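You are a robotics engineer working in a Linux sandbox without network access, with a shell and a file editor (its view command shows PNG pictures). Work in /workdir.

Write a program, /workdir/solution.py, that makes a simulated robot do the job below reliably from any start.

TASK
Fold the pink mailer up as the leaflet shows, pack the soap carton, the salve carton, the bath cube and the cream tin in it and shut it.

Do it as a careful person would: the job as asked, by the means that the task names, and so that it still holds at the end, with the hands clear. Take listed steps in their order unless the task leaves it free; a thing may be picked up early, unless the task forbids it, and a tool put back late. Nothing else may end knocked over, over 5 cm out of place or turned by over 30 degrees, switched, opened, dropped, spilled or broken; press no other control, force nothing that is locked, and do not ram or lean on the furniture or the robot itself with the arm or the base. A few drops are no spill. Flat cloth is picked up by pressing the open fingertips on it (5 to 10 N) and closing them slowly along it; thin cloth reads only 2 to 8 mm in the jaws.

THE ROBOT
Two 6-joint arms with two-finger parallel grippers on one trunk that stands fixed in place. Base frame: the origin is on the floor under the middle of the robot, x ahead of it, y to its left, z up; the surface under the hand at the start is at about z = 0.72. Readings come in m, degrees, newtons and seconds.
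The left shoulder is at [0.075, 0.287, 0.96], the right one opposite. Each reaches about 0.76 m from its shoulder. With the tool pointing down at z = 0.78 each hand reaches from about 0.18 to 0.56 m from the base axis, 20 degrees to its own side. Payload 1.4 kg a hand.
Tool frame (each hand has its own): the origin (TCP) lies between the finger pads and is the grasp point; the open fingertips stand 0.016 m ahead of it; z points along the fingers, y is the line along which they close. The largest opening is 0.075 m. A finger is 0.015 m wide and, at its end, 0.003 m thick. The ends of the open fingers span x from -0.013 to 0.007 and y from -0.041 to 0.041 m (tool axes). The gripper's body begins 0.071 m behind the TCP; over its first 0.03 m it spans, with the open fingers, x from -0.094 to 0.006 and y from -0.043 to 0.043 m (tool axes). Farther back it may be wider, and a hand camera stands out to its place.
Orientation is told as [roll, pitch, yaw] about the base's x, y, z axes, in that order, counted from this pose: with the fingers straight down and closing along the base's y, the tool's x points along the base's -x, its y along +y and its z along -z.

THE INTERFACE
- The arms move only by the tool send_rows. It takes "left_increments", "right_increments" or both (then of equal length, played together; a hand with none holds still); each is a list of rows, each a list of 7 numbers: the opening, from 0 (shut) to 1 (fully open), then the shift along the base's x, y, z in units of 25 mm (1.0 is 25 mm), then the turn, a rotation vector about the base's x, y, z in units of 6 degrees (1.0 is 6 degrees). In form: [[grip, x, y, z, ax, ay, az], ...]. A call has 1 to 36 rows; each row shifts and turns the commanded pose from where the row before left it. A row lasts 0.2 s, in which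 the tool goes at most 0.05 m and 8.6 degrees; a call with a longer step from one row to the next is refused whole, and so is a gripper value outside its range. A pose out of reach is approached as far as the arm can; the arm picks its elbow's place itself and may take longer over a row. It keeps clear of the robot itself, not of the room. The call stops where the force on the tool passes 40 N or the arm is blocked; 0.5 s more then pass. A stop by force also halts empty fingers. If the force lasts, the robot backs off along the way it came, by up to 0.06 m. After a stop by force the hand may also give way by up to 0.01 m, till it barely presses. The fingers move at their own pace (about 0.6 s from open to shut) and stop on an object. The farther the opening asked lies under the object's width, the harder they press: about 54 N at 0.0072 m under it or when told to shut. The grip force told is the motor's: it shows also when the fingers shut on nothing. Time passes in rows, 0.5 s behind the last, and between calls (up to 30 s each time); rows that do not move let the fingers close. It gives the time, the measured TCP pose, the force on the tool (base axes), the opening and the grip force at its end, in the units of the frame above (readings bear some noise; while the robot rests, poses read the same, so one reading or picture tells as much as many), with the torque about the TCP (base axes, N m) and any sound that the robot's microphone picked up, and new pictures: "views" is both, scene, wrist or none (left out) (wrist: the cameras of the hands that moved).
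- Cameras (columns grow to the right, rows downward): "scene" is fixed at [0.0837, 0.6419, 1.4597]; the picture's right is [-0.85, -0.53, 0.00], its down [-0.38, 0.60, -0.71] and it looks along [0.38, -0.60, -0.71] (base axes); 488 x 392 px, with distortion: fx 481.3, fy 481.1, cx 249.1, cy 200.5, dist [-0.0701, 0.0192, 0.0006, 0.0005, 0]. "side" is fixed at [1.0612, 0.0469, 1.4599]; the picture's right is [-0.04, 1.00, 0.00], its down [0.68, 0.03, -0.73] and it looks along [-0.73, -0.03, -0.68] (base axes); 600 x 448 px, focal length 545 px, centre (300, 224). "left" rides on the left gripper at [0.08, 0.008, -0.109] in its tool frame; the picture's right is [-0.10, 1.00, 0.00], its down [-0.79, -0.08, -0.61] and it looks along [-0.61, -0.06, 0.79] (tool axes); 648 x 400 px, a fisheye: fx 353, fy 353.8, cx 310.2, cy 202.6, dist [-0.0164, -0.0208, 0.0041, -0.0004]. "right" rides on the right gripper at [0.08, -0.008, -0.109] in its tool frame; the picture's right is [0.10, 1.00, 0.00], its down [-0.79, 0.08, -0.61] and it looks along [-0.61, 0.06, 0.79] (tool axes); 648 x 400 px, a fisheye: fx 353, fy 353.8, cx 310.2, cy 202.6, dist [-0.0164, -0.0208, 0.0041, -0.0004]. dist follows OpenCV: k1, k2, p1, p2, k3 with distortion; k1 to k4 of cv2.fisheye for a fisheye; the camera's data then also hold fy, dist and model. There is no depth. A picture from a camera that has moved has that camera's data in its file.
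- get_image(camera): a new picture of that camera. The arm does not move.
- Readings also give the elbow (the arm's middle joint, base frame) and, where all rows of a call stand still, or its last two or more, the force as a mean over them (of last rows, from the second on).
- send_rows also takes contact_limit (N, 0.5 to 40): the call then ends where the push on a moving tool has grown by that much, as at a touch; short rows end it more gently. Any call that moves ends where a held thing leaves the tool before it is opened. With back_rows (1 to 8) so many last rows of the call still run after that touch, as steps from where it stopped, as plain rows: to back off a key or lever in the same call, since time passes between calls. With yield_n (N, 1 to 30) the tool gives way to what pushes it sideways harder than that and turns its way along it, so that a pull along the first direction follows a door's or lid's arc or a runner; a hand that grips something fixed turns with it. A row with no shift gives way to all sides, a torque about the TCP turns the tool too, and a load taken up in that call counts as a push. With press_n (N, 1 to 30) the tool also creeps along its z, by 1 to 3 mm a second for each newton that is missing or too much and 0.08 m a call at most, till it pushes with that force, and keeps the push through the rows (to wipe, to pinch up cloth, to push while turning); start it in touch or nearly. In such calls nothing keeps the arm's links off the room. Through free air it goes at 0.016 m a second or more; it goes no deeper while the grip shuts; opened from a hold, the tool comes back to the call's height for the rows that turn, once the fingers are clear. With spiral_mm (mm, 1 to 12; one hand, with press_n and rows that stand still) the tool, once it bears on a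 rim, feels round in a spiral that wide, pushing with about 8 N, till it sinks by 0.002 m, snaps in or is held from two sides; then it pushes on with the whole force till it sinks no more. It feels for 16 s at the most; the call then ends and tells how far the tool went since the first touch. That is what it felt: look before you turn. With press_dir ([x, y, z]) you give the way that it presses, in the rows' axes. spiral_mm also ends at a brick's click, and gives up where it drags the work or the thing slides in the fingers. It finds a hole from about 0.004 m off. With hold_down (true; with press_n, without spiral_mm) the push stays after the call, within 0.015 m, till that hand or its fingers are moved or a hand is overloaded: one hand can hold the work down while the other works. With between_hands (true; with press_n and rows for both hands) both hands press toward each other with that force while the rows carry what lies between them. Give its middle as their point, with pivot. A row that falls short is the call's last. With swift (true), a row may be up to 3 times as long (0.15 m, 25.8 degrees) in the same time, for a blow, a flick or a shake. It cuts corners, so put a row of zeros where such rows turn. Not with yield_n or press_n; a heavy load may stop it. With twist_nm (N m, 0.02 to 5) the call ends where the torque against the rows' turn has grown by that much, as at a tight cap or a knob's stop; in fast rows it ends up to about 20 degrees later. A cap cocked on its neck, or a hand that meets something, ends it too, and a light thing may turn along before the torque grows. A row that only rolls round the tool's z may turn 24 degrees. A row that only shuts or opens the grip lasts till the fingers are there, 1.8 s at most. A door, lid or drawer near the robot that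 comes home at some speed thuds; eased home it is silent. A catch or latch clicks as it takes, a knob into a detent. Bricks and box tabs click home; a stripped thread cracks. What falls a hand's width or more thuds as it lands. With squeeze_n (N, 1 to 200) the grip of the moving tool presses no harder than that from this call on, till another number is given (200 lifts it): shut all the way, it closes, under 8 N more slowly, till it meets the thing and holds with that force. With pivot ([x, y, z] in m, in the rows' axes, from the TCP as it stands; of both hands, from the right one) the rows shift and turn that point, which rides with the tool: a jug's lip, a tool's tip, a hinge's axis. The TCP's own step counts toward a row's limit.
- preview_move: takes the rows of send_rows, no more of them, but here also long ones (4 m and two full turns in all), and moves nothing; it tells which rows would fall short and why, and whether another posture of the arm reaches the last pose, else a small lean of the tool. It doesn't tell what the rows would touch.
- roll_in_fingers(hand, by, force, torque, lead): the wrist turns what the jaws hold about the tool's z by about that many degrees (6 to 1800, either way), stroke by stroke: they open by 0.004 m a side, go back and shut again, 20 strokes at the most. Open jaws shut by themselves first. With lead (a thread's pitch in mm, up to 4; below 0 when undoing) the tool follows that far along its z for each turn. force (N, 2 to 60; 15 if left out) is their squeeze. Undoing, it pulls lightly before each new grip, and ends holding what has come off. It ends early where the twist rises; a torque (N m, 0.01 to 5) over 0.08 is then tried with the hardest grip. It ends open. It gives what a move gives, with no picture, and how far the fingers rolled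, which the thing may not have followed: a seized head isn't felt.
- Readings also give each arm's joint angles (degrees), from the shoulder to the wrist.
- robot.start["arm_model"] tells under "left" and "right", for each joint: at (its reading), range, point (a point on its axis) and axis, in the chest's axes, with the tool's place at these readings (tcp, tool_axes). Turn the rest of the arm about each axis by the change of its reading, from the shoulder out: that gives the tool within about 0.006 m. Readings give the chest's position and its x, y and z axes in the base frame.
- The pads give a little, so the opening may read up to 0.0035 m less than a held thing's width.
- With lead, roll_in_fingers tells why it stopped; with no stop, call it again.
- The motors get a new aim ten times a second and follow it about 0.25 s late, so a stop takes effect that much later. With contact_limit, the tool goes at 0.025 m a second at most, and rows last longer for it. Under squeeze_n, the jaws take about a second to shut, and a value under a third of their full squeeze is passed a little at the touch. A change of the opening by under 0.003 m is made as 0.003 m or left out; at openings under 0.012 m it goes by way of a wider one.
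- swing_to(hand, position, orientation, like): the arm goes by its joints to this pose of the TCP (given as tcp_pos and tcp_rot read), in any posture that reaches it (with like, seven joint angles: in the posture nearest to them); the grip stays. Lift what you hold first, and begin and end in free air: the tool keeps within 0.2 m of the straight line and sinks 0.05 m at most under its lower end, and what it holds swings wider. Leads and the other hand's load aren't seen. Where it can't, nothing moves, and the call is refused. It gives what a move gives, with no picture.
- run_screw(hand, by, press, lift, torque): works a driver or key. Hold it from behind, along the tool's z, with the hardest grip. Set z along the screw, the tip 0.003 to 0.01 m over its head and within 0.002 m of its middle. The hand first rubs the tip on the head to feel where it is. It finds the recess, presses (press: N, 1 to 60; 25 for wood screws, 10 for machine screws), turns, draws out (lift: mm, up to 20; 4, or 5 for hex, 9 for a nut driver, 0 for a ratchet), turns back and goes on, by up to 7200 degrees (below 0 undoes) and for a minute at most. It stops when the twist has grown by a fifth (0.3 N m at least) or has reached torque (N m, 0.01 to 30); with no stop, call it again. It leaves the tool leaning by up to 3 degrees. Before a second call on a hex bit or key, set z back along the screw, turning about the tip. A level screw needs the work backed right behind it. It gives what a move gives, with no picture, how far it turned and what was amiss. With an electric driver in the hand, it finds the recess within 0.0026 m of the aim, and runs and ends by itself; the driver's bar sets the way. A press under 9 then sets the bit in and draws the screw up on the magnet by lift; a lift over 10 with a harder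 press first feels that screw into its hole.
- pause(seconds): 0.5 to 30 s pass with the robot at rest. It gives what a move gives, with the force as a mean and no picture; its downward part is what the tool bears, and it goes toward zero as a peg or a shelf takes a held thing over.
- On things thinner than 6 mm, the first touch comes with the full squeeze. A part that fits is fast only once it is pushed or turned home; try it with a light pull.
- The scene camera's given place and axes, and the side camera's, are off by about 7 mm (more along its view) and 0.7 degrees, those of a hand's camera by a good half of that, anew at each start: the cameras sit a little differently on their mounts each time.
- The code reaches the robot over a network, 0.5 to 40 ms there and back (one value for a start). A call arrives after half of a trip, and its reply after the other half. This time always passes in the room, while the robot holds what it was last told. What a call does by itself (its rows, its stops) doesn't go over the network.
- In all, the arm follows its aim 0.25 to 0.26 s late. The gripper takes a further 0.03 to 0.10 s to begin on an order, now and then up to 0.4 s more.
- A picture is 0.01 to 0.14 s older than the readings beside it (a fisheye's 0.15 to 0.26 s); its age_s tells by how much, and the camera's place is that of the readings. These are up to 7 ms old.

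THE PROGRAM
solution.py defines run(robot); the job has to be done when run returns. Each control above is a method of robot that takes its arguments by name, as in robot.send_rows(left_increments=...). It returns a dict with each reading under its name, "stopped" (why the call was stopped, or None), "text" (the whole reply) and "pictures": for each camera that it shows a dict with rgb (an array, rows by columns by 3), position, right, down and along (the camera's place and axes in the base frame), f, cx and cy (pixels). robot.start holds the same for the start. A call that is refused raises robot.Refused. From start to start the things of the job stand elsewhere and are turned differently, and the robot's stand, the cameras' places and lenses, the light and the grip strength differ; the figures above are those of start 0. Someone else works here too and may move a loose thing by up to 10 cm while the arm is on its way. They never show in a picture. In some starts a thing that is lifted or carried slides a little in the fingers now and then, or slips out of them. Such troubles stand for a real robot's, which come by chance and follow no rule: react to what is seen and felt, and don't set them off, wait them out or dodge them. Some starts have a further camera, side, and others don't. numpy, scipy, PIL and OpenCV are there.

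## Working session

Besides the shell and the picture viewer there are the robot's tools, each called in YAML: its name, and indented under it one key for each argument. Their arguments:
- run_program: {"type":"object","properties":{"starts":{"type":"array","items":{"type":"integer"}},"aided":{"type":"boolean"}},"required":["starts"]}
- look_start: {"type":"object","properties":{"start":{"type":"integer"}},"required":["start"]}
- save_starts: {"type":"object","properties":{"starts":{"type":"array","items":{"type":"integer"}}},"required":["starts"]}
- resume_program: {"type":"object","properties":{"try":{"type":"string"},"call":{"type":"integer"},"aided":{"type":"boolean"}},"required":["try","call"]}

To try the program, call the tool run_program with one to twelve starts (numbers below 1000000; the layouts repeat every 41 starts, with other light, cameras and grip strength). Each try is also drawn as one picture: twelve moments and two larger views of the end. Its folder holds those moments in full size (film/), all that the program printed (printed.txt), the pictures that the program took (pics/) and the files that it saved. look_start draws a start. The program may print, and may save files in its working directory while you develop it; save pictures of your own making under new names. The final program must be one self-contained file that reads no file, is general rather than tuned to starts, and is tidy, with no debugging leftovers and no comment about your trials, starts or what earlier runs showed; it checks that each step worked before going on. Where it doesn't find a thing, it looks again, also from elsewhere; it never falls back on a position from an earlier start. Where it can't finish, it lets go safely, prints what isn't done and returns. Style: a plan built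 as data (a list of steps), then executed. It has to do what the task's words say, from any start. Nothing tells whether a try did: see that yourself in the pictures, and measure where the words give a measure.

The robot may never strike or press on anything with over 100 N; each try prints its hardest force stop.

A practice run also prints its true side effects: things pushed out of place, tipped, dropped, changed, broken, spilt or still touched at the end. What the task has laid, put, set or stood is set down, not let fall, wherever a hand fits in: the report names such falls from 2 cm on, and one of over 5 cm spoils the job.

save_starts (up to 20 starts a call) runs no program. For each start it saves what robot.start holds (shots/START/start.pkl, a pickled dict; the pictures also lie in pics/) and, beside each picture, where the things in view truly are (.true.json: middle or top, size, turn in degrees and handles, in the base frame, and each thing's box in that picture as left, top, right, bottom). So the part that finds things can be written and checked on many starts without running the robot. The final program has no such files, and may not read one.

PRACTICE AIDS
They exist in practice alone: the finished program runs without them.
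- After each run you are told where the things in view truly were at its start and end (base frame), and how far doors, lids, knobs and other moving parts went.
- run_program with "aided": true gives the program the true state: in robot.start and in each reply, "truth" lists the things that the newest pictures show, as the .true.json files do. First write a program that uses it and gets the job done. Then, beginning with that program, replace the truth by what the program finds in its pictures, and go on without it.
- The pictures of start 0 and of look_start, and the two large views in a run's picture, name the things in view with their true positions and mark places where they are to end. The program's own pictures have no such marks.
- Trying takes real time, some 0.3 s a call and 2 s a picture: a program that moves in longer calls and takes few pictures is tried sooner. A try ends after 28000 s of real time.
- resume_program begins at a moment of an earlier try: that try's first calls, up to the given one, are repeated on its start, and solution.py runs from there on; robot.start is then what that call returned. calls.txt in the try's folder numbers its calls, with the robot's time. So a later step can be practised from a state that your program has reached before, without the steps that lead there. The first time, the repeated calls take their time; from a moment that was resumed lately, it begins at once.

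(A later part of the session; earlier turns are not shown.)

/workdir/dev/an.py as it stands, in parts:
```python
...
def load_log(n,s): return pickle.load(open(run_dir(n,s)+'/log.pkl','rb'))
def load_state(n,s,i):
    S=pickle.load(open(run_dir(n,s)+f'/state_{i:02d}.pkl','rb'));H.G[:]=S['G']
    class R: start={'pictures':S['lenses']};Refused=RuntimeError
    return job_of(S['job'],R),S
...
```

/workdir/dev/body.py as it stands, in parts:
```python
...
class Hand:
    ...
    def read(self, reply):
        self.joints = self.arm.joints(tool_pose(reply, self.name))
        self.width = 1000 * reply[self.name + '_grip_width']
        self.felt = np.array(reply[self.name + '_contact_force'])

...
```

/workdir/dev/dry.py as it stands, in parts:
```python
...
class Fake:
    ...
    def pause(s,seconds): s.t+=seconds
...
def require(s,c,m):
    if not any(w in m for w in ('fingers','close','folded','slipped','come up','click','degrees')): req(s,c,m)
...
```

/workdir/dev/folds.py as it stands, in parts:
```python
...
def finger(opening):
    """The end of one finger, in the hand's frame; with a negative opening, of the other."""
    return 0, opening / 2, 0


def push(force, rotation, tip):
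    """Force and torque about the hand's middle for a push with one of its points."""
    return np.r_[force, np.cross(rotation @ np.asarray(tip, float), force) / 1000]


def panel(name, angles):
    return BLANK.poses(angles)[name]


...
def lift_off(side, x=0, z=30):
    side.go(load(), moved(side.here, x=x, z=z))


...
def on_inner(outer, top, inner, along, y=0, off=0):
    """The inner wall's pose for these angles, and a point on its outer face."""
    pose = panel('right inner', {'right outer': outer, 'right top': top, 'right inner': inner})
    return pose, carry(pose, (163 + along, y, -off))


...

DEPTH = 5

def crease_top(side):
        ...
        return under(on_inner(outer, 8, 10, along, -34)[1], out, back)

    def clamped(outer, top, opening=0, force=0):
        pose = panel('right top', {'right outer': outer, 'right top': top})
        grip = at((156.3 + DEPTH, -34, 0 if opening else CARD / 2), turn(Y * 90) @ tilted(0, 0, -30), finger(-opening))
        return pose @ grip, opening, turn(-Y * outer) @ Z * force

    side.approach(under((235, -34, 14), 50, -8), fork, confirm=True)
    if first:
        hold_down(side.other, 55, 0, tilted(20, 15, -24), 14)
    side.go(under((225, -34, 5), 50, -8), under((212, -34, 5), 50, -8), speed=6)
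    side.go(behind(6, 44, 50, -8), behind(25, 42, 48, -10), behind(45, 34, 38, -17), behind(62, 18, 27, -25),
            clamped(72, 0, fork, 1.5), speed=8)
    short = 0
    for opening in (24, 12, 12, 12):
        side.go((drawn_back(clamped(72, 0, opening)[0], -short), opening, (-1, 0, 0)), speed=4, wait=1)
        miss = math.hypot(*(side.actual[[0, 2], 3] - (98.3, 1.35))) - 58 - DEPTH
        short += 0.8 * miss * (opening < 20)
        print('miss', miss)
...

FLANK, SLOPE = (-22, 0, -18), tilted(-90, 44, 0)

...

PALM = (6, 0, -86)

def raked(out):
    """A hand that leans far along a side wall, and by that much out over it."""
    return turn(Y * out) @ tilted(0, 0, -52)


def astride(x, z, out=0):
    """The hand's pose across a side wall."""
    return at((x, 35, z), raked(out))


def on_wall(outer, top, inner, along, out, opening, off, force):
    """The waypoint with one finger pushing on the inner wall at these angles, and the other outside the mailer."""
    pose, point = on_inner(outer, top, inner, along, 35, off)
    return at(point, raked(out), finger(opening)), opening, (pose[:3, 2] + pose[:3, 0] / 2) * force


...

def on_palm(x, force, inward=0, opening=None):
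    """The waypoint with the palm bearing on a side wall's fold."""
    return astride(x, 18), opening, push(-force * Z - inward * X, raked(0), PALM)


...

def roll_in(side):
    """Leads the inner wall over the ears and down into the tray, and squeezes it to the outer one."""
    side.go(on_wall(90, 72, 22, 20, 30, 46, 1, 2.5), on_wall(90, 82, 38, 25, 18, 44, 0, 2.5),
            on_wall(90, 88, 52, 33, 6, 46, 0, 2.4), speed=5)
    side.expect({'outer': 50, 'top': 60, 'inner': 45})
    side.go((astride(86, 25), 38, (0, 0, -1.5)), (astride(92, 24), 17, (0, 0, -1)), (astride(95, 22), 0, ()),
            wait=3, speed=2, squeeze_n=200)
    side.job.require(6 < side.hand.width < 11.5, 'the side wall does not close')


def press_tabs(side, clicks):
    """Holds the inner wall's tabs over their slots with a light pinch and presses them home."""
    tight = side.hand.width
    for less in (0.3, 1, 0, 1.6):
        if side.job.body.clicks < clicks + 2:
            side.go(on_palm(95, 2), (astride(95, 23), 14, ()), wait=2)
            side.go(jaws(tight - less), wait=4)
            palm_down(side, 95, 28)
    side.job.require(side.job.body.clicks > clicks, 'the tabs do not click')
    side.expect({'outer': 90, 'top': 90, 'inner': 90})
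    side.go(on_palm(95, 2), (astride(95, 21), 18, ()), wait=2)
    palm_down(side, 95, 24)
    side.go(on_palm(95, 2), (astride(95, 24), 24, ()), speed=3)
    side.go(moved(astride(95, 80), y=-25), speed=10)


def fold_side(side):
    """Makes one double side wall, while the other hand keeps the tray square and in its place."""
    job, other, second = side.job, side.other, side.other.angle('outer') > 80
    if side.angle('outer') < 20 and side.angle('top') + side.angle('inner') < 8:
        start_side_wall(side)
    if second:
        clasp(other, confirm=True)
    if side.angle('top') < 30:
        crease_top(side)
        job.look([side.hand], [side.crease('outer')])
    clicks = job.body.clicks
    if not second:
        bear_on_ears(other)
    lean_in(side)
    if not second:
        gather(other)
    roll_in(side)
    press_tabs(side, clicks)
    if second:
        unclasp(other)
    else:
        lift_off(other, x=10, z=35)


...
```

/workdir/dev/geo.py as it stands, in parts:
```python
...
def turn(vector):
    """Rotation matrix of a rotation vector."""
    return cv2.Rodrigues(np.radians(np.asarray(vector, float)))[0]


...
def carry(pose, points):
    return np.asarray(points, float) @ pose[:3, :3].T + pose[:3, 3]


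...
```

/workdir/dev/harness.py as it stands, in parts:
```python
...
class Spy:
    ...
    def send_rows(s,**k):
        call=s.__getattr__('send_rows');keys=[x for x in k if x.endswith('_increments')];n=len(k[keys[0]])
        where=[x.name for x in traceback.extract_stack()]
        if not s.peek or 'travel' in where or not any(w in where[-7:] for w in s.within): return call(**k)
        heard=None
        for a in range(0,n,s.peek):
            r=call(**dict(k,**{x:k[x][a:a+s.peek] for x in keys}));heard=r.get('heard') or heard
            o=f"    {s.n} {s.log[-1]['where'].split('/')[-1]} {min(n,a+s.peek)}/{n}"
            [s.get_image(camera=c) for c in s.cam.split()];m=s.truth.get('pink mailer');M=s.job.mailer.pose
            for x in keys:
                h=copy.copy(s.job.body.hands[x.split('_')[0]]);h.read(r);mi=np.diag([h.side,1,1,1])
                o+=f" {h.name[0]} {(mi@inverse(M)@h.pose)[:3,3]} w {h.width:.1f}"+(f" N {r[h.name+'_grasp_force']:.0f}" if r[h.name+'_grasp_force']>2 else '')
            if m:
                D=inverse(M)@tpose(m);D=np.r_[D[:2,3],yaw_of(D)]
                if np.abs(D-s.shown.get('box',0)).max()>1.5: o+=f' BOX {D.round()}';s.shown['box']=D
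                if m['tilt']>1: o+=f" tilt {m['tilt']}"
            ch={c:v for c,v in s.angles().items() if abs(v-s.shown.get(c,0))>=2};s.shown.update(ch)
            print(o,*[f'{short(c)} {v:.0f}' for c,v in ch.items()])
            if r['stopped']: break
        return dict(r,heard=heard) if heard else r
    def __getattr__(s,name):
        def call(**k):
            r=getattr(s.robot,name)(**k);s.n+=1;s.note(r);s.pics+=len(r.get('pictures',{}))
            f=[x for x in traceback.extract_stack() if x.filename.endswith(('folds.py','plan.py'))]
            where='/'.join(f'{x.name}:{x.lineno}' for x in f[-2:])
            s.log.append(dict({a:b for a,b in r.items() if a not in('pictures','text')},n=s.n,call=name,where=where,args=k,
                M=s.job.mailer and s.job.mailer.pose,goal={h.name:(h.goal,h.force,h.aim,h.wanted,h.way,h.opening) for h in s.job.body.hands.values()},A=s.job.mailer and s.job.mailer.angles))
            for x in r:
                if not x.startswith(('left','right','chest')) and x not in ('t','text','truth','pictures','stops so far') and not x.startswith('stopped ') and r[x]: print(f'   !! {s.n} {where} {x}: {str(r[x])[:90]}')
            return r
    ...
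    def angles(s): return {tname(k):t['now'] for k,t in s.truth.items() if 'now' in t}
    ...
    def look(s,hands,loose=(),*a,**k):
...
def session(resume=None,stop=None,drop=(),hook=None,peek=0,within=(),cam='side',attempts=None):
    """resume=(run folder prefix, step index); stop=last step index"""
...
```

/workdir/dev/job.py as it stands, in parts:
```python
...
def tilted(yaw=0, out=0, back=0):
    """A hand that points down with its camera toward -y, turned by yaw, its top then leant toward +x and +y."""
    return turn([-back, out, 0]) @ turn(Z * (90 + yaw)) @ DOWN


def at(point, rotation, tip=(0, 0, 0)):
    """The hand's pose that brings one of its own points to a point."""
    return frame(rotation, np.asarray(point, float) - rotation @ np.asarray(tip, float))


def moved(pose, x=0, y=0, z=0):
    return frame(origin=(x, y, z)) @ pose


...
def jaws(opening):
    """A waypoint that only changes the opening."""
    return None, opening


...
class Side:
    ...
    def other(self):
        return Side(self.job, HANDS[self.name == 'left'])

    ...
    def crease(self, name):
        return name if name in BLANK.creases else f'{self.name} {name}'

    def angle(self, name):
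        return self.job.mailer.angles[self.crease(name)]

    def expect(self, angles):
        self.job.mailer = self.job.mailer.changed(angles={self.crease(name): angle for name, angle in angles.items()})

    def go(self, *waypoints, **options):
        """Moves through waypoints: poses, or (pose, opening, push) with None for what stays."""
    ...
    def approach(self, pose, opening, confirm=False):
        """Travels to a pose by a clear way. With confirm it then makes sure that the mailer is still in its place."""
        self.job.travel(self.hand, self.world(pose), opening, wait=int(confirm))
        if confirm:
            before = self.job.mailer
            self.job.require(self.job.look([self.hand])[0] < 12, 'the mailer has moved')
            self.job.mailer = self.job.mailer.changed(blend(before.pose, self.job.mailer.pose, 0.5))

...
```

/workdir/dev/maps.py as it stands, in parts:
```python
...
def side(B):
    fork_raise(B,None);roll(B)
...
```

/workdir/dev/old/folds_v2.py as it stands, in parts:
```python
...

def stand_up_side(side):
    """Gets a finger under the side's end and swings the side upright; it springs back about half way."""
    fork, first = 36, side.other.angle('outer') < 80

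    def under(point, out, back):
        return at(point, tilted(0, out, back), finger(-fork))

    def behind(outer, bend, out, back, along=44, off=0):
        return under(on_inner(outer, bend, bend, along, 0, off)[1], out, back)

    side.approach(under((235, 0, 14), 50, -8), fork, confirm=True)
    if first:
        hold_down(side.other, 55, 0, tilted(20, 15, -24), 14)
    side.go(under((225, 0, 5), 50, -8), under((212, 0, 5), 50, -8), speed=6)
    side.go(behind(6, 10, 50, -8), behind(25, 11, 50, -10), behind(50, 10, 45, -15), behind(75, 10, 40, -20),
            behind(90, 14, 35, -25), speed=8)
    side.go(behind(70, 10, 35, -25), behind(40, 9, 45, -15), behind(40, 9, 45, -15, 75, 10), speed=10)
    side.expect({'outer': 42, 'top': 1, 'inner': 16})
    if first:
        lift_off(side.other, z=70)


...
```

```bash
cd /workdir/dev; python3 - <<'EOF'
s=open('folds.py').read()
v2=open('old/folds_v2.py').read()
stand=v2[v2.index('def stand_up_side'):v2.index('FLANK, SLOPE')]
stand=stand.replace("    fork, first = 36, side.other.angle('outer') < 80\n","    fork = 36\n").replace("    if first:\n        hold_down","    if side.other.angle('outer') < 80:\n        hold_down").replace("    if first:\n        lift_off(side.other, z=70)\n","")
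a=s.index('DEPTH = 5'); b=s.index('FLANK, SLOPE')
s=s[:a]+stand+'''def clamped(outer, top, force=0, along=4):
    """The waypoint with the fingers on both faces of the inner wall, their ends that far from the top crease."""
    pose = panel('right top', {'right outer': outer, 'right top': top})
    grip = at((156.3 + along, -34, CARD / 2), turn(Y * 90) @ tilted(0, 0, -30))
    return pose @ grip, None, turn(-Y * outer) @ Z * force


def crease_top(side):
    """Clamps the inner crease flat and bends the stiffer top crease alone, past a right angle."""
    rest, bend = side.angle('outer'), side.angle('top') + side.angle('inner') / 2
    side.approach(clamped(rest, bend, along=76)[0], 50)
    side.go(clamped(rest, bend, along=14), speed=10)
    side.go(clamped(rest, bend), speed=4, wait=1)
    side.go(jaws(0), wait=5, squeeze_n=200)
    side.job.require(1.2 < side.hand.width < 4.5, 'the side is not in the fingers')
    side.go(clamped(40, 45, -2.5), clamped(18, 85, -4), clamped(4, 111, -4.5), speed=6)
    side.job.pause(4)
    side.go(clamped(20, 88, -1), clamped(48, 58, 1.5), speed=6)
    side.go((clamped(38, 60)[0], 30, ()), clamped(30, 62, along=76), speed=8)
    side.expect({'outer': 24, 'top': 55, 'inner': 12})


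'''+s[b:]
s=s.replace('''    if side.angle('top') < 30:
        crease_top(side)
        job.look([side.hand], [side.crease('outer')])
''','''    if side.angle('top') < 30:
        stand_up_side(side)
        job.look([side.hand], [side.crease('outer')])
        job.require(side.angle('outer') > 22, 'the side has not come up')
        crease_top(side)
        if not second:
            lift_off(other, z=70)
''')
open('folds.py','w').write(s)
EOF
python3 dry.py 3
cat > ../solution.py <<'EOF'
import sys; sys.path.insert(0,'/workdir/dev')
from harness import *
run=session(resume=('088_start3',6),stop=6,attempts=1,peek=5,within=('crease_top','lean_in','roll_in','palm_down','press_tabs'),cam='side')
EOF
```

```text
3 [449. 122. -95.] 300.0 [382.  74. -64.]l [ 372.   85. -118.]l [424. -20. -92.]l 0 D Aso 1 D 2 Asa Acr D 3 4 5 6 7 8 9 10 11 12 | t 827 n 295 p 181 cpu 37
```

resume_program:
  try: "088_start3"
  call: 337
  aided: true

```text
start 3: the program ran to its end; ended at 775 s after 80 calls; force stops 0; side effects: none; picture: runs/111_start3/film.png
truly, at the start (base frame, m): pink mailer middle [0.449, 0.122, 0.721], turned -95.0 degrees; soap carton middle [0.391, 0.396, 0.73], turned -108.0 degrees; pink mailer inside top [0.453, 0.121, 0.723], turned -95.0 degrees; salve carton middle [0.347, -0.232, 0.73], turned -91.0 degrees; bath cube middle [0.456, 0.406, 0.731], turned -93.0 degrees; cream tin middle [0.476, -0.248, 0.729], turned -112.0 degrees; pink mailer right front ear middle [0.356, 0.011, 0.721], turned to -0.0 degrees (shut 90.0, open 0.0); pink mailer right inner wall middle [0.431, -0.069, 0.721], turned to 0.0 degrees (shut 90.0, open 0.0); pink mailer right wall top middle [0.434, -0.037, 0.721], turned to 0.0 degrees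 (shut 90.0, open 0.0); pink mailer right outer wall middle [0.437, -0.005, 0.721], turned to -0.0 degrees (shut 90.0, open 0.0); pink mailer right back ear middle [0.519, -0.004, 0.721], turned to 0.0 degrees (shut 90.0, open 0.0); pink mailer front wall middle [0.367, 0.13, 0.721], turned to 0.0 degrees (shut 90.0, open 0.0); pink mailer back wall middle [0.532, 0.114, 0.721], turned to -0.0 degrees (shut 90.0, open 0.0); pink mailer right lid wing middle [0.603, -0.002, 0.721], turned to 0.0 degrees (shut 90.0, open 0.0); pink mailer left front ear middle [0.379, 0.248, 0.721], turned to -0.0 degrees (shut 90.0, open 0.0); pink mailer lid middle [0.613, 0.106, 0.721], turned to -0.0 degrees (shut 90.0, open 0.0)
truly, at the end (base frame, m): pink mailer middle [0.425, -0.009, 0.721], turned -90.0 degrees; soap carton middle [0.353, 0.423, 0.73], turned -108.0 degrees; pink mailer inside top [0.429, -0.009, 0.723], turned -90.0 degrees; salve carton middle [0.352, -0.366, 0.73], turned -121.0 degrees; bath cube middle [0.456, 0.406, 0.731], turned -93.0 degrees; cream tin middle [0.512, -0.354, 0.729], turned -110.0 degrees; pink mailer right lid wing middle [0.5, -0.118, 0.83], turned to 0.0 degrees (shut 90.0, open 0.0); pink mailer left lid wing middle [0.501, 0.099, 0.83], turned to 0.1 degrees (shut 90.0, open 0.0); pink mailer right inner wall middle [0.424, -0.15, 0.767], turned to 21.8 degrees (shut 90.0, open 0.0); pink mailer right wall top middle [0.424, -0.164, 0.738], turned to 82.0 degrees (shut 90.0, open 0.0); pink mailer left inner wall middle [0.426, 0.182, 0.729], turned to 13.3 degrees (shut 90.0, open 0.0); pink mailer right back ear middle [0.461, -0.108, 0.753], turned to 79.9 degrees (shut 90.0, open 0.0); pink mailer left back ear middle [0.462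, 0.09, 0.753], turned to 78.5 degrees (shut 90.0, open 0.0); pink mailer left wall top middle [0.425, 0.151, 0.722], turned to -0.5 degrees (shut 90.0, open 0.0); pink mailer right outer wall middle [0.424, -0.136, 0.728], turned to 13.0 degrees (shut 90.0, open 0.0); pink mailer right front ear middle [0.39, -0.106, 0.752], turned to 84.7 degrees (shut 90.0, open 0.0)
truly, parts that move: pink mailer right front ear turns from 90 (shut) to 0 (open) degrees: -0 at the start, -0 to 102.1 on the way, 84.7 at the end; pink mailer right inner wall turns from 90 (shut) to 0 (open) degrees: 0 at the start, -1 to 46.9 on the way, 21.8 at the end; pink mailer right wall top turns from 90 (shut) to 0 (open) degrees: 0 at the start, -0.4 to 143.2 on the way, 82 at the end; pink mailer right outer wall turns from 90 (shut) to 0 (open) degrees: -0 at the start, -4.6 to 87.8 on the way, 13 at the end; pink mailer right back ear turns from 90 (shut) to 0 (open) degrees: 0 at the start, 0 to 102 on the way, 79.9 at the end; pink mailer front wall turns from 90 (shut) to 0 (open) degrees: 0 at the start, 0 to 82 on the way, 82 at the end; pink mailer back wall turns from 90 (shut) to 0 (open) degrees: -0 at the start, -0 to 85.5 on the way, 78.5 at the end; pink mailer right lid wing turns from 90 (shut) to 0 (open) degrees: 0 at the start, 0 to 0 on the way, 0 at the end
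resumed 088_start3 6
fold the right side wall: the side wall does not close
STOPPED could not fold the right side wall
end [6] call 417 t 774 real 206 cpu 6 pics 36
```

```bash
cd /workdir; cat $(ls -d runs/* | tail -1)/out.txt | cut -c1-190 | tail -n +6
```

```text
    353 crease_top:176 7/7 r [150.3 -39.   46.5] w 50.1
    355 crease_top:177 4/4 r [143.  -37.9  39.6] w 50.1
    357 crease_top:178 5/6 r [141.9 -36.4  40.8] w 2.5 N 50 Rinner 2 Rtop 5
    359 crease_top:178 6/6 r [141.9 -36.4  40.8] w 2.5 N 51
    361 crease_top:180 5/20 r [137.4 -35.3  47.6] w 2.5 N 50 Rtop 11 Router 52
    363 crease_top:180 10/20 r [139.6 -36.2  44.8] w 2.5 N 50 Rtop 35 Router 48
    365 crease_top:180 15/20 r [153.8 -36.5  24.5] w 2.5 N 50 Rinner -1 Rtop 81 Router 21
    367 crease_top:180 20/20 r [156.5 -36.7   8.1] w 2.2 N 50 Rinner 6 Router 2
    370 crease_top:182 5/8 r [147.8 -36.1  35.9] w 2.2 N 50 Router 31
    372 crease_top:182 8/8 r [136.6 -35.8  49.2] w 2.2 N 50 Rinner 3 Router 48
    374 crease_top:183 5/12 r [141.1 -35.4  54.5] w 29.7 Rinner 10 Rtop 60 Router 25
    376 crease_top:183 10/12 r [143.9 -34.9  92.4] w 29.7
    378 crease_top:183 12/12 r [145.8 -35.6 106.7] w 29.7
  384 look l at [425.  -3. -91.] moved [ 1.1  0.8 -0.2] ERR [1.6 1.1 0.8] | Rtop 60~55 Router 25~24
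    387 lean_in:226 5/14 r [169.9  33.3  49.3] w 59.6 Rinner 12 Rtop 70 Router 32 front 82 back 65
    389 lean_in:226 10/14 r [137.7  34.8  60.8] w 59.6 Rinner 17 Rtop 87 Router 38
    391 lean_in:226 14/14 r [117.2  32.1  65.5] w 59.6 Router 47
    394 roll_in:245 5/15 r [100.6  29.   49.2] w 49.8 RFear 87 Rinner 23 Rtop 120 Router 9 RBear 87 LBear 76
    396 roll_in:245 10/15 r [96.  27.9 36.3] w 45.6 RFear 90 Rtop 133 Router 1 RBear 90
    398 roll_in:245 15/15 r [106.8  26.5  23.1] w 45.6
    400 roll_in:248 5/14 r [89.9 33.5 23.8] w 37.0 RFear 99 Rtop 141 RBear 99
    402 roll_in:248 10/14 r [93.3 33.1 23.7] w 8.4 RFear 102 Rtop 143 RBear 102
    404 roll_in:248 14/14 r [96.7 37.5 26.6] w 2.2 N 50 BOX [2. 2. 1.] RFear 94 Rinner 47 Rtop 123 Router -4 RBear 93 LFear 80
fold the right side wall: the side wall does not close
  417 look lr at [427.  -5. -90.] moved [ 2.9 -1.6  1.3] ERR [-0.1  0.2  0.2] Router 12(13) Rinner 47(22) | Rtop 82~60 front 82~84 back 78~79
STOPPED could not fold the right side wall
end [6] call 417 t 774 real 206 cpu 6 pics 36
```

```bash
cd /workdir/dev; python3 - <<'EOF'
s=open('folds.py').read()
a=s.index('def on_wall'); b=s.index('def on_palm')
s=s[:a]+'''def on_wall(outer, top, inner, along, out, force, off=0):
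    """The waypoint with one fingertip on the inner wall and the other behind the outer wall, at these angles."""
    point, across = on_inner(outer, top, inner, along, 35, off)[1], turn(Y * out) @ X
    face = panel('right outer', {'right outer': outer})
    opening = min(44, (point - face[:3, 3]) @ face[:3, 2] / max(0.1, -across @ face[:3, 2]))
    return at(point, raked(out), finger(opening)), opening, force


def push_up_side(side):
    """Pushes the outer wall upright from behind; it springs back about half way."""
    def behind(outer, off=3, along=47):
        return at(carry(panel('right outer', {'right outer': outer}), (98.3 + along, -10, -off)),
                  tilted(0, 60 - outer / 3, -20))

    rest = max(15, side.angle('outer'))
    side.approach(behind(rest, 7, 85), 0)
    side.go(behind(rest, 6), *((behind(outer), 0, turn(-Y * outer) @ Z * 2) for outer in (rest + 15, 70, 94)), speed=6, wait=3)
    side.go((behind(70), 0, ()), behind(40, 6), behind(40, 6, 85), speed=10)
    side.expect({'outer': 50})


def lean_in(side):
    """Brings the side nearly upright, so that it has passed the lid's wing."""
    rest, top, inner = map(side.angle, ('outer', 'top', 'inner'))
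    side.approach(*on_wall(rest, top, inner, 18, 42, (), off=16)[:2])
    side.go(on_wall(rest + 2, top + 2, inner, 18, 42, ()), on_wall(76, top + 12, inner + 4, 22, 40, (-1.5, 0, -1)), speed=5)


'''+s[b:]
a=s.index('def roll_in'); b=s.index('def press_tabs')
s=s[:a]+'''def roll_in(side):
    """Leads the inner wall over the ears and down into the tray, and squeezes it to the outer one."""
    side.go(on_wall(89, 82, 25, 24, 30, (-1, 0, -3)), on_wall(89, 88, 45, 30, 12, (-1.5, 0, -2.5)),
            on_wall(89, 88, 64, 37, 2, (-2.5, 0, -1.5)), speed=4)
    side.expect({'outer': 50, 'top': 60, 'inner': 45})
    side.go((astride(92, 24), 17, (-2, 0, -1)), (astride(95, 23), 0, (-1, 0, 0)), wait=4, speed=2, squeeze_n=200)
    side.job.require(6 < side.hand.width < 11.5, 'the side wall does not close')


'''+s[b:]
s=s.replace('''        crease_top(side)
        if not second:''','''        crease_top(side)
        push_up_side(side)
        if not second:''')
open('folds.py','w').write(s)
EOF
cat > /tmp/t.py <<'EOF'
from an import *
for a in ((52,62,12,18,42,()),(76,72,16,22,40,()),(89,82,25,24,30,()),(89,88,45,30,12,()),(89,88,64,37,2,())):
    p,w,_=on_wall(*a);print(a,p[:3,3],round(w),carry(p,finger(w)),carry(p,finger(-w)))
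EOF
python3 - < /tmp/t.py; python3 dry.py 3
cat > ../solution.py <<'EOF'
import sys; sys.path.insert(0,'/workdir/dev')
from harness import *
run=session(resume=('088_start3',6),stop=6,attempts=1,peek=5,within=('push_up_side','lean_in','roll_in','palm_down','press_tabs'),cam='side scene')
EOF
```

```text
(52, 62, 12, 18, 42, ()) [130.8  35.   60.4] 24 [121.8  35.   68.5] [139.8  35.   52.3]
(76, 72, 16, 22, 40, ()) [98.5 35.  57.9] 33 [85.9 35.  68.5] [111.2  35.   47.3]
(89, 82, 25, 24, 30, ()) [84.8 35.  46.1] 36 [69.3 35.  55.1] [100.3  35.   37.2]
(89, 88, 45, 30, 12, ()) [84.8 35.  37.3] 31 [69.4 35.  40.6] [100.2  35.   34.1]
(89, 88, 64, 37, 2, ()) [86.8 35.  27.5] 27 [73.5 35.  28. ] [100.1  35.   27.1]
3 [449. 122. -95.] 300.0 [382.  74. -64.]l [ 372.   85. -118.]l [424. -20. -92.]l 0 D Aso 1 D 2 Asa Acr D 3 4 5 6 7 8 9 10 11 12 | t 848 n 301 p 181 cpu 38
```

resume_program:
  try: "088_start3"
  call: 337
  aided: true

```text
start 3: the program ran to its end; ended at 786 s after 99 calls; force stops 0; side effects: none; picture: runs/112_start3/film.png
truly, at the start (base frame, m): pink mailer middle [0.449, 0.122, 0.721], turned -95.0 degrees; soap carton middle [0.391, 0.396, 0.73], turned -108.0 degrees; pink mailer inside top [0.453, 0.121, 0.723], turned -95.0 degrees; salve carton middle [0.347, -0.232, 0.73], turned -91.0 degrees; bath cube middle [0.456, 0.406, 0.731], turned -93.0 degrees; cream tin middle [0.476, -0.248, 0.729], turned -112.0 degrees; pink mailer right front ear middle [0.356, 0.011, 0.721], turned to -0.0 degrees (shut 90.0, open 0.0); pink mailer right inner wall middle [0.431, -0.069, 0.721], turned to 0.0 degrees (shut 90.0, open 0.0); pink mailer right wall top middle [0.434, -0.037, 0.721], turned to 0.0 degrees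 (shut 90.0, open 0.0); pink mailer right outer wall middle [0.437, -0.005, 0.721], turned to -0.0 degrees (shut 90.0, open 0.0); pink mailer right back ear middle [0.519, -0.004, 0.721], turned to 0.0 degrees (shut 90.0, open 0.0); pink mailer front wall middle [0.367, 0.13, 0.721], turned to 0.0 degrees (shut 90.0, open 0.0); pink mailer back wall middle [0.532, 0.114, 0.721], turned to -0.0 degrees (shut 90.0, open 0.0); pink mailer right lid wing middle [0.603, -0.002, 0.721], turned to 0.0 degrees (shut 90.0, open 0.0); pink mailer left front ear middle [0.379, 0.248, 0.721], turned to -0.0 degrees (shut 90.0, open 0.0); pink mailer lid middle [0.613, 0.106, 0.721], turned to -0.0 degrees (shut 90.0, open 0.0)
truly, at the end (base frame, m): pink mailer middle [0.421, 0.014, 0.721], turned -93.0 degrees; soap carton middle [0.353, 0.423, 0.73], turned -108.0 degrees; pink mailer inside top [0.425, 0.014, 0.723], turned -93.0 degrees; salve carton middle [0.352, -0.366, 0.73], turned -121.0 degrees; bath cube middle [0.456, 0.406, 0.731], turned -93.0 degrees; cream tin middle [0.512, -0.354, 0.729], turned -110.0 degrees; pink mailer left lid wing middle [0.507, 0.118, 0.83], turned to -0.2 degrees (shut 90.0, open 0.0); pink mailer right inner wall middle [0.415, -0.093, 0.785], turned to 40.9 degrees (shut 90.0, open 0.0); pink mailer right front ear middle [0.381, -0.081, 0.752], turned to 84.7 degrees (shut 90.0, open 0.0); pink mailer right wall top middle [0.414, -0.12, 0.769], turned to 62.4 degrees (shut 90.0, open 0.0); pink mailer tuck flap middle [0.519, 0.008, 0.905], turned to -0.0 degrees (shut 90.0, open 0.0); pink mailer right outer wall middle [0.415, -0.103, 0.744], turned to 49.8 degrees (shut 90.0, open 0.0); pink mailer front wall middle [0.363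, 0.017, 0.75], turned to 82.0 degrees (shut 90.0, open 0.0); pink mailer lid middle [0.5, 0.01, 0.829], turned to -0.8 degrees (shut 90.0, open 0.0); pink mailer left back ear middle [0.464, 0.111, 0.754], turned to 79.3 degrees (shut 90.0, open 0.0); pink mailer right back ear middle [0.453, -0.087, 0.754], turned to 79.9 degrees (shut 90.0, open 0.0)
truly, parts that move: pink mailer right front ear turns from 90 (shut) to 0 (open) degrees: -0 at the start, -0 to 96.8 on the way, 84.7 at the end; pink mailer right inner wall turns from 90 (shut) to 0 (open) degrees: 0 at the start, 0 to 82.1 on the way, 40.9 at the end; pink mailer right wall top turns from 90 (shut) to 0 (open) degrees: 0 at the start, -0.4 to 108.1 on the way, 62.4 at the end; pink mailer right outer wall turns from 90 (shut) to 0 (open) degrees: -0 at the start, -0 to 91.2 on the way, 49.8 at the end; pink mailer right back ear turns from 90 (shut) to 0 (open) degrees: 0 at the start, 0 to 99.6 on the way, 79.9 at the end; pink mailer front wall turns from 90 (shut) to 0 (open) degrees: 0 at the start, 0 to 86.3 on the way, 82 at the end; pink mailer back wall turns from 90 (shut) to 0 (open) degrees: -0 at the start, -0 to 86.3 on the way, 77.1 at the end; pink mailer right lid wing turns from 90 (shut) to 0 (open) degrees: 0 at the start, -3 to 0 on the way, -1.2 at the end
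resumed 088_start3 6
fold the right side wall: the side wall does not close
STOPPED could not fold the right side wall
end [6] call 436 t 786 real 237 cpu 5 pics 49
```

```bash
cd /workdir; cat $(ls -d runs/* | tail -1)/out.txt | cut -c1-190 | tail -n +4
```

```text
  349 look r at [424.  -4. -91.] moved [ 0.6 -0.5 -0. ] ERR [ 0.5 -0.5  0. ] Router 41(42)
    359 push_up_side:231 5/22 r [151.8 -13.8  15.5] w 0.0 N 39 RFear 85 Rinner 10 Rtop 57 Router 26 RBear 80 front 76 back 69 LFear 82 Linner 13 LBear 79
    362 push_up_side:231 10/22 r [129.4 -13.1  31.5] w 0.0 N 38 Router 50
    365 push_up_side:231 15/22 r [114.6 -13.1  44.5] w 0.0 N 38 Router 73 RBear 82
    368 push_up_side:231 20/22 r [100.4 -13.   47. ] w 0.0 N 39 RFear 97 Router 91 RBear 100
    371 push_up_side:231 22/22 r [100.4 -13.   47. ] w 0.0 N 39
    374 push_up_side:232 5/9 r [137.8 -15.8  21.6] w 0.0 N 38 RFear 85 Router 46 RBear 80
    377 push_up_side:232 9/9 r [167.7 -10.2  48.8] w 0.0 N 39
  384 look l at [424.  -3. -92.] moved [ 0.5  0.6 -0.4] ERR [1.1 1.1 0.6] | Rtop 54~55
    387 lean_in:240 5/11 r [126.   33.6  62.3] w 23.0 Rinner 12 Rtop 70 Router 60
    390 lean_in:240 10/11 r [101.7  35.7  64.6] w 30.2 RFear 88 Rtop 65 Router 80 RBear 84
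    393 lean_in:240 11/11 r [96.6 35.1 63.1] w 33.0 Router 84 RBear 86
    397 roll_in:259 5/16 r [90.6 36.2 49.3] w 33.9 Rinner 22 Rtop 88 Router 86 RBear 89
    400 roll_in:259 10/16 r [87.9 35.  41.4] w 31.9 N 3 Rinner 44
    403 roll_in:259 15/16 r [86.7 35.8 33.2] w 28.6 N 3 Rinner 49 Rtop 98 Router 89
   !! 406 fold_side:303/roll_in:259 stopped: stopped in row 1 (right hand): the held thing left the tool; the commanded pose is now the
    406 roll_in:259 16/16 r [90.8 37.7 32.9] w 25.8 N 2 Rinner 54
    409 roll_in:259 5/20 r [90.7 30.3 54. ] w 33.0 BOX [-2. -4. -3.] tilt 2 Rinner 34 Rtop 86 Router 86 Louter 2 LBear 81
    412 roll_in:259 10/20 r [79.2 30.8 41.1] w 34.4 N 4 BOX [-12.  -2.  -2.] Rinner 58 Rtop 71 Louter 0
    415 roll_in:259 15/20 r [75.6 30.6 36.6] w 33.0 Rinner 41 Rtop 95 Router 88
    418 roll_in:259 20/20 r [71.5 33.5 29.3] w 25.5 BOX [-18.  -1.  -1.] Rinner 56 Rtop 98
    421 roll_in:262 5/10 r [74.6 36.7 28.6] w 19.0 N 45 Rinner 70 Rtop 92 back 86 LBear 79
    424 roll_in:262 10/10 r [74.9 37.3 28.7] w 18.2 N 41 BOX [-20.   1.  -1.] Rinner 75 Rtop 89
fold the right side wall: the side wall does not close
STOPPED could not fold the right side wall
end [6] call 436 t 786 real 237 cpu 5 pics 49
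```

```bash
cd /workdir/dev; python3 - <<'EOF'
s=open('harness.py').read()
s=s.replace("            if r['stopped']: break\n","            if r['stopped']:\n                r=dict(r,stopped=re.sub(r'row (\\d+)',lambda m:f'row {int(m[1])+a}',r['stopped']));break\n")
open('harness.py','w').write(s)
s=open('folds.py').read()
s=s.replace("PALM = (6, 0, -86)","PALM = (6, 0, -80)").replace("tilted(0, 0, -52)","tilted(0, 0, -47)").replace("at((x, 35, z), raked(out))","at((x, 26, z), raked(out))").replace("along, 35, off)[1], turn","along, 26, off)[1], turn")
a=s.index('def on_palm'); b=s.index('def fold_side')
s=s[:a]+'''def on_palm(force, opening=None):
    """The waypoint with the palm bearing on a side wall's fold."""
    return astride(95, 11), opening, push(-force * Z, raked(0), PALM)


def roll_in(side):
    """Leads the inner wall over the ears and down into the tray, and squeezes it to the outer one."""
    side.go(on_wall(89, 82, 25, 24, 30, (-1, 0, -3)), on_wall(89, 90, 42, 30, 12, (-1.5, 0, -2.5)), speed=4)
    side.expect({'outer': 50, 'top': 60, 'inner': 45})
    side.go((astride(83, 27, 2), 36, (-1.5, 0, -2)), (astride(84, 16, -4), 34), speed=4, wait=1)
    side.go((astride(90, 16, -4), 22, (-1.5, 0, -1)), (astride(95, 16, 5), 0, (-1, 0, 0)), wait=4, speed=2, squeeze_n=200)
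    for _ in range(3):
        if side.hand.width > 11.5:
            side.go(*(astride(95, 16, out) for out in (10, -4, 10, 3)), wait=1, speed=3)
    side.job.require(6 < side.hand.width < 11.5, 'the side wall does not close')


def press_tabs(side, clicks):
    """Holds the inner wall's tabs over their slots with a light pinch and presses them home with the palm."""
    tight = side.hand.width
    for slack, most in ((0, 20), (-1, 24), (0.7, 24), (-2, 27)):
        if side.job.body.clicks < clicks + 2:
            side.go((astride(95, 15), 14, ()), wait=2, speed=4)
            side.go(jaws(tight + slack), wait=4)
            side.go(on_palm(8), on_palm(most), speed=2, wait=3)
    side.job.require(side.job.body.clicks > clicks, 'the tabs do not click')
    side.expect({'outer': 90, 'top': 90, 'inner': 90})
    side.go(on_palm(8), on_palm(8, 18), on_palm(20), wait=2)
    side.go(on_palm(2), (astride(95, 16), 26, ()), speed=3)
    side.go(moved(astride(95, 80), y=-25), speed=10)


'''+s[b:]
open('folds.py','w').write(s)
EOF
python3 dry.py 3
cat > ../solution.py <<'EOF'
import sys; sys.path.insert(0,'/workdir/dev')
from harness import *
run=session(resume=('088_start3',6),stop=7,attempts=1,peek=6,within=('roll_in','press_tabs'),cam='side scene')
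EOF
```

```text
3 [449. 122. -95.] 300.0 [382.  74. -64.]l [ 372.   85. -118.]l [424. -20. -92.]l 0 D Aso 1 D 2 Asa Acr D 3 4 5 6 7 8 9 10 11 12 | t 840 n 291 p 181 cpu 31
```

resume_program:
  try: "088_start3"
  call: 337
  aided: true

```text
start 3: the program ran to its end; ended at 799 s after 112 calls; force stops 0; side effects: none; picture: runs/113_start3/film.png
truly, at the start (base frame, m): pink mailer middle [0.449, 0.122, 0.721], turned -95.0 degrees; soap carton middle [0.391, 0.396, 0.73], turned -108.0 degrees; pink mailer inside top [0.453, 0.121, 0.723], turned -95.0 degrees; salve carton middle [0.347, -0.232, 0.73], turned -91.0 degrees; bath cube middle [0.456, 0.406, 0.731], turned -93.0 degrees; cream tin middle [0.476, -0.248, 0.729], turned -112.0 degrees; pink mailer right front ear middle [0.356, 0.011, 0.721], turned to -0.0 degrees (shut 90.0, open 0.0); pink mailer right inner wall middle [0.431, -0.069, 0.721], turned to 0.0 degrees (shut 90.0, open 0.0); pink mailer right wall top middle [0.434, -0.037, 0.721], turned to 0.0 degrees (shut 90.0, open 0.0); pink mailer right outer wall middle [0.437, -0.005, 0.721], turned to -0.0 degrees (shut 90.0, open 0.0); pink mailer right back ear middle [0.519, -0.004, 0.721], turned to 0.0 degrees (shut 90.0, open 0.0); pink mailer front wall middle [0.367, 0.13, 0.721], turned to 0.0 degrees (shut 90.0, open 0.0); pink mailer back wall middle [0.532, 0.114, 0.721], turned to -0.0 degrees (shut 90.0, open 0.0); pink mailer right lid wing middle [0.603, -0.002, 0.721], turned to 0.0 degrees (shut 90.0, open 0.0); pink mailer left front ear middle [0.379, 0.248, 0.721], turned to -0.0 degrees (shut 90.0, open 0.0); pink mailer lid middle [0.613, 0.106, 0.721], turned to -0.0 degrees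 (shut 90.0, open 0.0)
truly, at the end (base frame, m): pink mailer middle [0.425, -0.008, 0.721], turned -93.0 degrees; soap carton middle [0.353, 0.423, 0.73], turned -108.0 degrees; pink mailer inside top [0.429, -0.008, 0.723], turned -93.0 degrees; salve carton middle [0.352, -0.366, 0.73], turned -121.0 degrees; bath cube middle [0.456, 0.406, 0.731], turned -93.0 degrees; cream tin middle [0.512, -0.354, 0.729], turned -110.0 degrees; pink mailer left lid wing middle [0.489, 0.098, 0.832], turned to -0.4 degrees (shut 90.0, open 0.0); pink mailer tuck flap middle [0.488, -0.011, 0.909], turned to -0.0 degrees (shut 90.0, open 0.0); pink mailer lid middle [0.484, -0.011, 0.832], turned to -0.8 degrees (shut 90.0, open 0.0); pink mailer left back ear middle [0.462, 0.091, 0.75], turned to 77.2 degrees (shut 90.0, open 0.0); pink mailer left front ear middle [0.398, 0.092, 0.75], turned to 81.0 degrees (shut 90.0, open 0.0); pink mailer left outer wall middle [0.431, 0.12, 0.722], turned to 0.1 degrees (shut 90.0, open 0.0); pink mailer left wall top middle [0.433, 0.152, 0.722], turned to -0.5 degrees (shut 90.0, open 0.0); pink mailer left inner wall middle [0.434, 0.183, 0.728], turned to 13.3 degrees (shut 90.0, open 0.0); pink mailer right wall top middle [0.42, -0.103, 0.78], turned to 89.5 degrees (shut 90.0, open 0.0); pink mailer right front ear middle [0.389, -0.101, 0.75], turned to 89.4 degrees (shut 90.0, open 0.0)
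truly, parts that move: pink mailer right front ear turns from 90 (shut) to 0 (open) degrees: -0 at the start, -0 to 95.6 on the way, 89.4 at the end; pink mailer right inner wall turns from 90 (shut) to 0 (open) degrees: 0 at the start, 0 to 110.8 on the way, 89.8 at the end; pink mailer right wall top turns from 90 (shut) to 0 (open) degrees: 0 at the start, -0.4 to 98.8 on the way, 89.5 at the end; pink mailer right outer wall turns from 90 (shut) to 0 (open) degrees: -0 at the start, -0 to 91 on the way, 89.5 at the end; pink mailer right back ear turns from 90 (shut) to 0 (open) degrees: 0 at the start, 0 to 98.1 on the way, 89.4 at the end; pink mailer front wall turns from 90 (shut) to 0 (open) degrees: 0 at the start, 0 to 87.8 on the way, 87.8 at the end; pink mailer back wall turns from 90 (shut) to 0 (open) degrees: -0 at the start, -0 to 91.4 on the way, 87.7 at the end; pink mailer right lid wing turns from 90 (shut) to 0 (open) degrees: 0 at the start, -3.1 to 0 on the way, -1.2 at the end
resumed 088_start3 6
fold the right side wall: a move was stopped: out of reach
STOPPED could not fold the right side wall
end [6] call 449 t 799 real 288 cpu 4 pics 57
```

```bash
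cd /workdir; cat $(ls -d runs/* | tail -1)/out.txt | cut -c1-190 | tail -n +5
```

```text
  365 look l at [425.  -4. -91.] moved [ 0.8  0.4 -0.3] ERR [1.2 0.8 0.7] | Rtop 50~55
    370 roll_in:250 6/12 r [89.6 24.4 42.8] w 34.7 N 4 RFear 89 Rinner 36 Rtop 87 Router 86 RBear 89 front 76 back 69 LFear 82 Linner 13 LBear 80
    373 roll_in:250 12/12 r [87.2 24.  36.5] w 31.1 N 3 Rinner 51 Rtop 89
    376 roll_in:252 6/8 r [84.7 26.  19.8] w 34.7 Rinner 54 Rtop 98 Router 89 back 91
    379 roll_in:252 8/8 r [86.  26.2 17.2] w 34.2 N 2 Rinner 57
    382 roll_in:253 6/11 r [94.2 28.3 19. ] w 9.0 N 31 BOX [-2.  0. -1.] Rinner 110 Rtop 70 LFear 86 LBear 86
    385 roll_in:253 11/11 r [95.8 27.9 19.1] w 9.0 N 50
    388 press_tabs:265 4/4 r [93.1 26.7 16.9] w 13.7 N 6 Rinner 104
   !! 391 fold_side:297/press_tabs:266 stopped: stopped in row 2 (right hand): the held thing left the tool; the commanded pose is now the
    391 press_tabs:266 5/5 r [94.8 27.1 15.1] w 10.6 N 4 Rinner 109 LFear 83 LBear 80
   !! 394 fold_side:297/press_tabs:266 stopped: stopped in row 2 (right hand): the held thing left the tool; the commanded pose is now the
    394 press_tabs:266 4/4 r [95.3 27.2 14.7] w 9.0 N 18 Rinner 111
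    397 press_tabs:266 3/3 r [95.2 27.4 14.8] w 12.9
    400 press_tabs:267 6/10 r [95.8 25.1 11.6] w 9.5 N 24 back 84
   !! 403 fold_side:297/press_tabs:267 stopped: stopped in row 3 (right hand): the held thing left the tool; the commanded pose is now the
    403 press_tabs:267 10/10 r [94.1 28.9 14.8] w 8.4 N 50 BOX [-4.  1.  0.] Rinner 102 Rtop 79
    406 press_tabs:267 4/4 r [96.4 25.   9.5] w 8.4 N 50
   !! 409 fold_side:297/press_tabs:265 heard: click, click
    409 press_tabs:265 6/8 r [96.7 22.8 11.7] w 14.6 BOX [-2. -1.  0.] Rinner 96 Rtop 83 back 87
    412 press_tabs:265 8/8 r [96.7 22.8 11.7] w 14.6
    415 press_tabs:266 5/5 r [96.8 22.6 11.6] w 8.7 N 29
    418 press_tabs:267 6/11 r [97.6 21.1  8.5] w 8.7 N 29
    421 press_tabs:267 11/11 r [101.4  16.7   2.4] w 8.7 N 30
    424 press_tabs:270 6/12 r [94.7 23.4 10.1] w 17.6 BOX [-0.  0.  0.] Rinner 94 Rtop 85 LBear 77
    427 press_tabs:270 12/12 r [95.9 21.5  7.5] w 17.9 Rinner 90 Rtop 90
    430 press_tabs:271 6/7 r [93.  24.8 11.5] w 21.8
    433 press_tabs:271 7/7 r [96.7 21.1 10.7] w 25.8 BOX [ 2. -1.  1.]
    436 press_tabs:272 6/7 r [94.6  0.8 67.4] w 25.8
    439 press_tabs:272 7/7 r [96.  -2.6 76.5] w 25.8
fold the right side wall: a move was stopped: out of reach
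STOPPED could not fold the right side wall
end [6] call 449 t 799 real 288 cpu 4 pics 57
```

```bash
cd /workdir/dev; cat > /tmp/t.py <<'EOF'
from an import *
job,S=load_state(113,3,6)
for e in load_log(113,3):
    if e['n']>=439 and e['call']=='send_rows':
        print(e['n'],e['where'],[k for k in e['args'] if 'incr' in k],{k:str(v)[:200] for k,v in e.items() if 'reach' in k or k=='stopped'},np.round(e['left_joint angles']),np.round(e['right_joint angles']))
for h in job.body.hands.values(): print(h.arm.__dict__.get('limits'),h.arm.__dict__.keys())
EOF
python3 - < /tmp/t.py; cat kin.py
```

```text
439 fold_side:297/press_tabs:272 ['right_increments'] {'stopped': 'None'} [ 12.  47.   0. 108.  15.  46. 103.] [ 37.  22.   0. 131. -11. 116.  31.]
442 fold_side:301/lift_off:26 ['left_increments'] {'stopped': 'None'} [ 11.  40.   0. 104.  17.  36. 105.] [ 37.  22.   0. 131. -11. 116.  31.]
443 carry_out:298 ['left_increments'] {'stopped': 'None', 'left hand out of reach, approached as far as the arm can': 'row 16 (row 16: joint 4 at its end (1 is at the shoulder); short by 0.003 m and 3.0 degrees)'} [10. 58.  0. 48. 87. 44. -7.] [ 37.  22.   0. 132. -11. 116.  31.]
444 carry_out:305 ['right_increments'] {'stopped': 'None'} [10. 58.  0. 47. 88. 44. -7.] [ 37.  22.   0. 132. -11. 115.  31.]
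445 carry_out:305 ['right_increments'] {'stopped': 'None'} [10. 58.  0. 47. 88. 44. -7.] [ 37.  22.   0. 132. -10. 115.  31.]
446 carry_out:305 ['right_increments'] {'stopped': 'None'} [10. 58.  0. 47. 88. 44. -7.] [ 44.   4.   0. 135.   7. 119.  37.]
447  ['right_increments'] {'stopped': 'None'} [10. 58.  0. 47. 88. 44. -7.] [ 44.   4.   0. 135.   8. 118.  37.]
448  ['right_increments'] {'stopped': 'None'} [10. 58.  0. 47. 88. 44. -7.] [ 44.   4.   0. 136.   8. 118.  37.]
449  ['right_increments'] {'stopped': 'None'} [10. 58.  0. 47. 88. 44. -7.] [ 52. -10.   0. 132.  30. 123.  45.]
[[-148.  173.]
 [ -88.  118.]
 [   2.  175.]
 [ -88.   88.]
 [   2.  178.]
 [-118.  118.]] dict_keys(['moving', 'limits', 'axes', 'points', 'home', 'tool', 'centre', 'lengths', 'offset', 'zero'])
[[-148.  173.]
 [ -88.  118.]
 [   2.  175.]
 [ -88.   88.]
 [   2.  178.]
 [-118.  118.]] dict_keys(['moving', 'limits', 'axes', 'points', 'home', 'tool', 'centre', 'lengths', 'offset', 'zero'])
from geo import *

# ---------------------------------------------------------------- the arms


class Arm:
    """Kinematics of one arm, from the model that the robot gives."""

    def __init__(self, model, chest):
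        moving = [i for i, (low, high) in enumerate(model['range']) if high > low]
        self.moving = moving
        self.limits = np.array(model['range'], float)[moving]
        self.axes = unit(np.array(model['axis'], float)[moving])
        self.points = 1000 * (np.array(model['point'], float)[moving] + chest)
        self.home = np.array(model['at'], float)[moving]
        u, _, vt = np.linalg.svd(np.array(model['tool_axes'], float).T)
        self.tool = frame(u @ vt, 1000 * (np.array(model['tcp'], float) + chest))
        base, shoulder, elbow, wrist, yoke, flange = self.points
        centre = flange + self.axes[5] * ((yoke - flange) @ self.axes[5])
        self.centre = carry(inverse(self.tool), centre)
        self.lengths = [np.linalg.norm(b - a) for a, b in ((shoulder, elbow), (elbow, wrist), (wrist, centre))]
        self.offset = np.linalg.norm((shoulder - base)[:2])
        self.zero = np.zeros(6)
        self.zero = self.home - self.joints(self.tool)

    def chain(self, joints):
        """The tool's pose, and each joint's point and axis."""
        motion, points, axes = np.eye(4), [], []
        for point, axis, angle in zip(self.points, self.axes, joints - self.home):
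            points.append(carry(motion, point))
            axes.append(motion[:3, :3] @ axis)
            motion = motion @ about(point, axis * angle)
        return motion @ self.tool, np.array(points), np.array(axes)

    def joints(self, pose):
        """Joint angles for a tool pose; None where the arm is too short."""
        upper, fore, link = self.lengths
        centre = carry(pose, self.centre) - [*self.points[0, :2], self.points[1, 2]]
        heading = math.atan2(centre[1], centre[0])
        out = np.array([math.cos(heading), math.sin(heading), 0.0])
        across = np.array([-out[1], out[0], 0.0])
        along = pose[:3, 2]
        pitch = math.atan2(along @ out, along[2]) % (2 * math.pi)
        r = centre @ out - self.offset - link * math.sin(pitch)
        h = centre[2] - link * math.cos(pitch)
        cosine = (r * r + h * h - upper ** 2 - fore ** 2) / (2 * upper * fore)
        if abs(cosine) > 1:
            return None
        bend = math.acos(cosine)
        lift = math.atan2(r, h) - math.atan2(fore * math.sin(bend), upper + fore * math.cos(bend))
        hinge = out * math.cos(pitch) - Z * math.sin(pitch)
        side = self.axes[0, 2]
        angles = [side * heading, lift, bend, pitch - lift - bend, -side * math.asin(along @ across),
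                  side * math.atan2(-pose[:3, 1] @ hinge, pose[:3, 0] @ hinge)]
        return np.degrees(angles) + self.zero

    def margin(self, joints):
        """How many degrees the joints keep from their limits, or steps of 2 mm the arm from its full length."""
        if joints is None:
            return -90.0
        spare = sum(self.lengths[:2]) * (1 - math.cos(math.radians(joints[2] - self.zero[2]) / 2))
        return min(*(joints - self.limits[:, 0]), *(self.limits[:, 1] - joints), spare / 2)


def tool_pose(reading, hand):
    rotation = Rotation.from_euler('xyz', reading[hand + '_tcp_rot'], degrees=True).as_matrix()
    return frame(rotation @ DOWN, 1000 * np.array(reading[hand + '_tcp_pos']))
```

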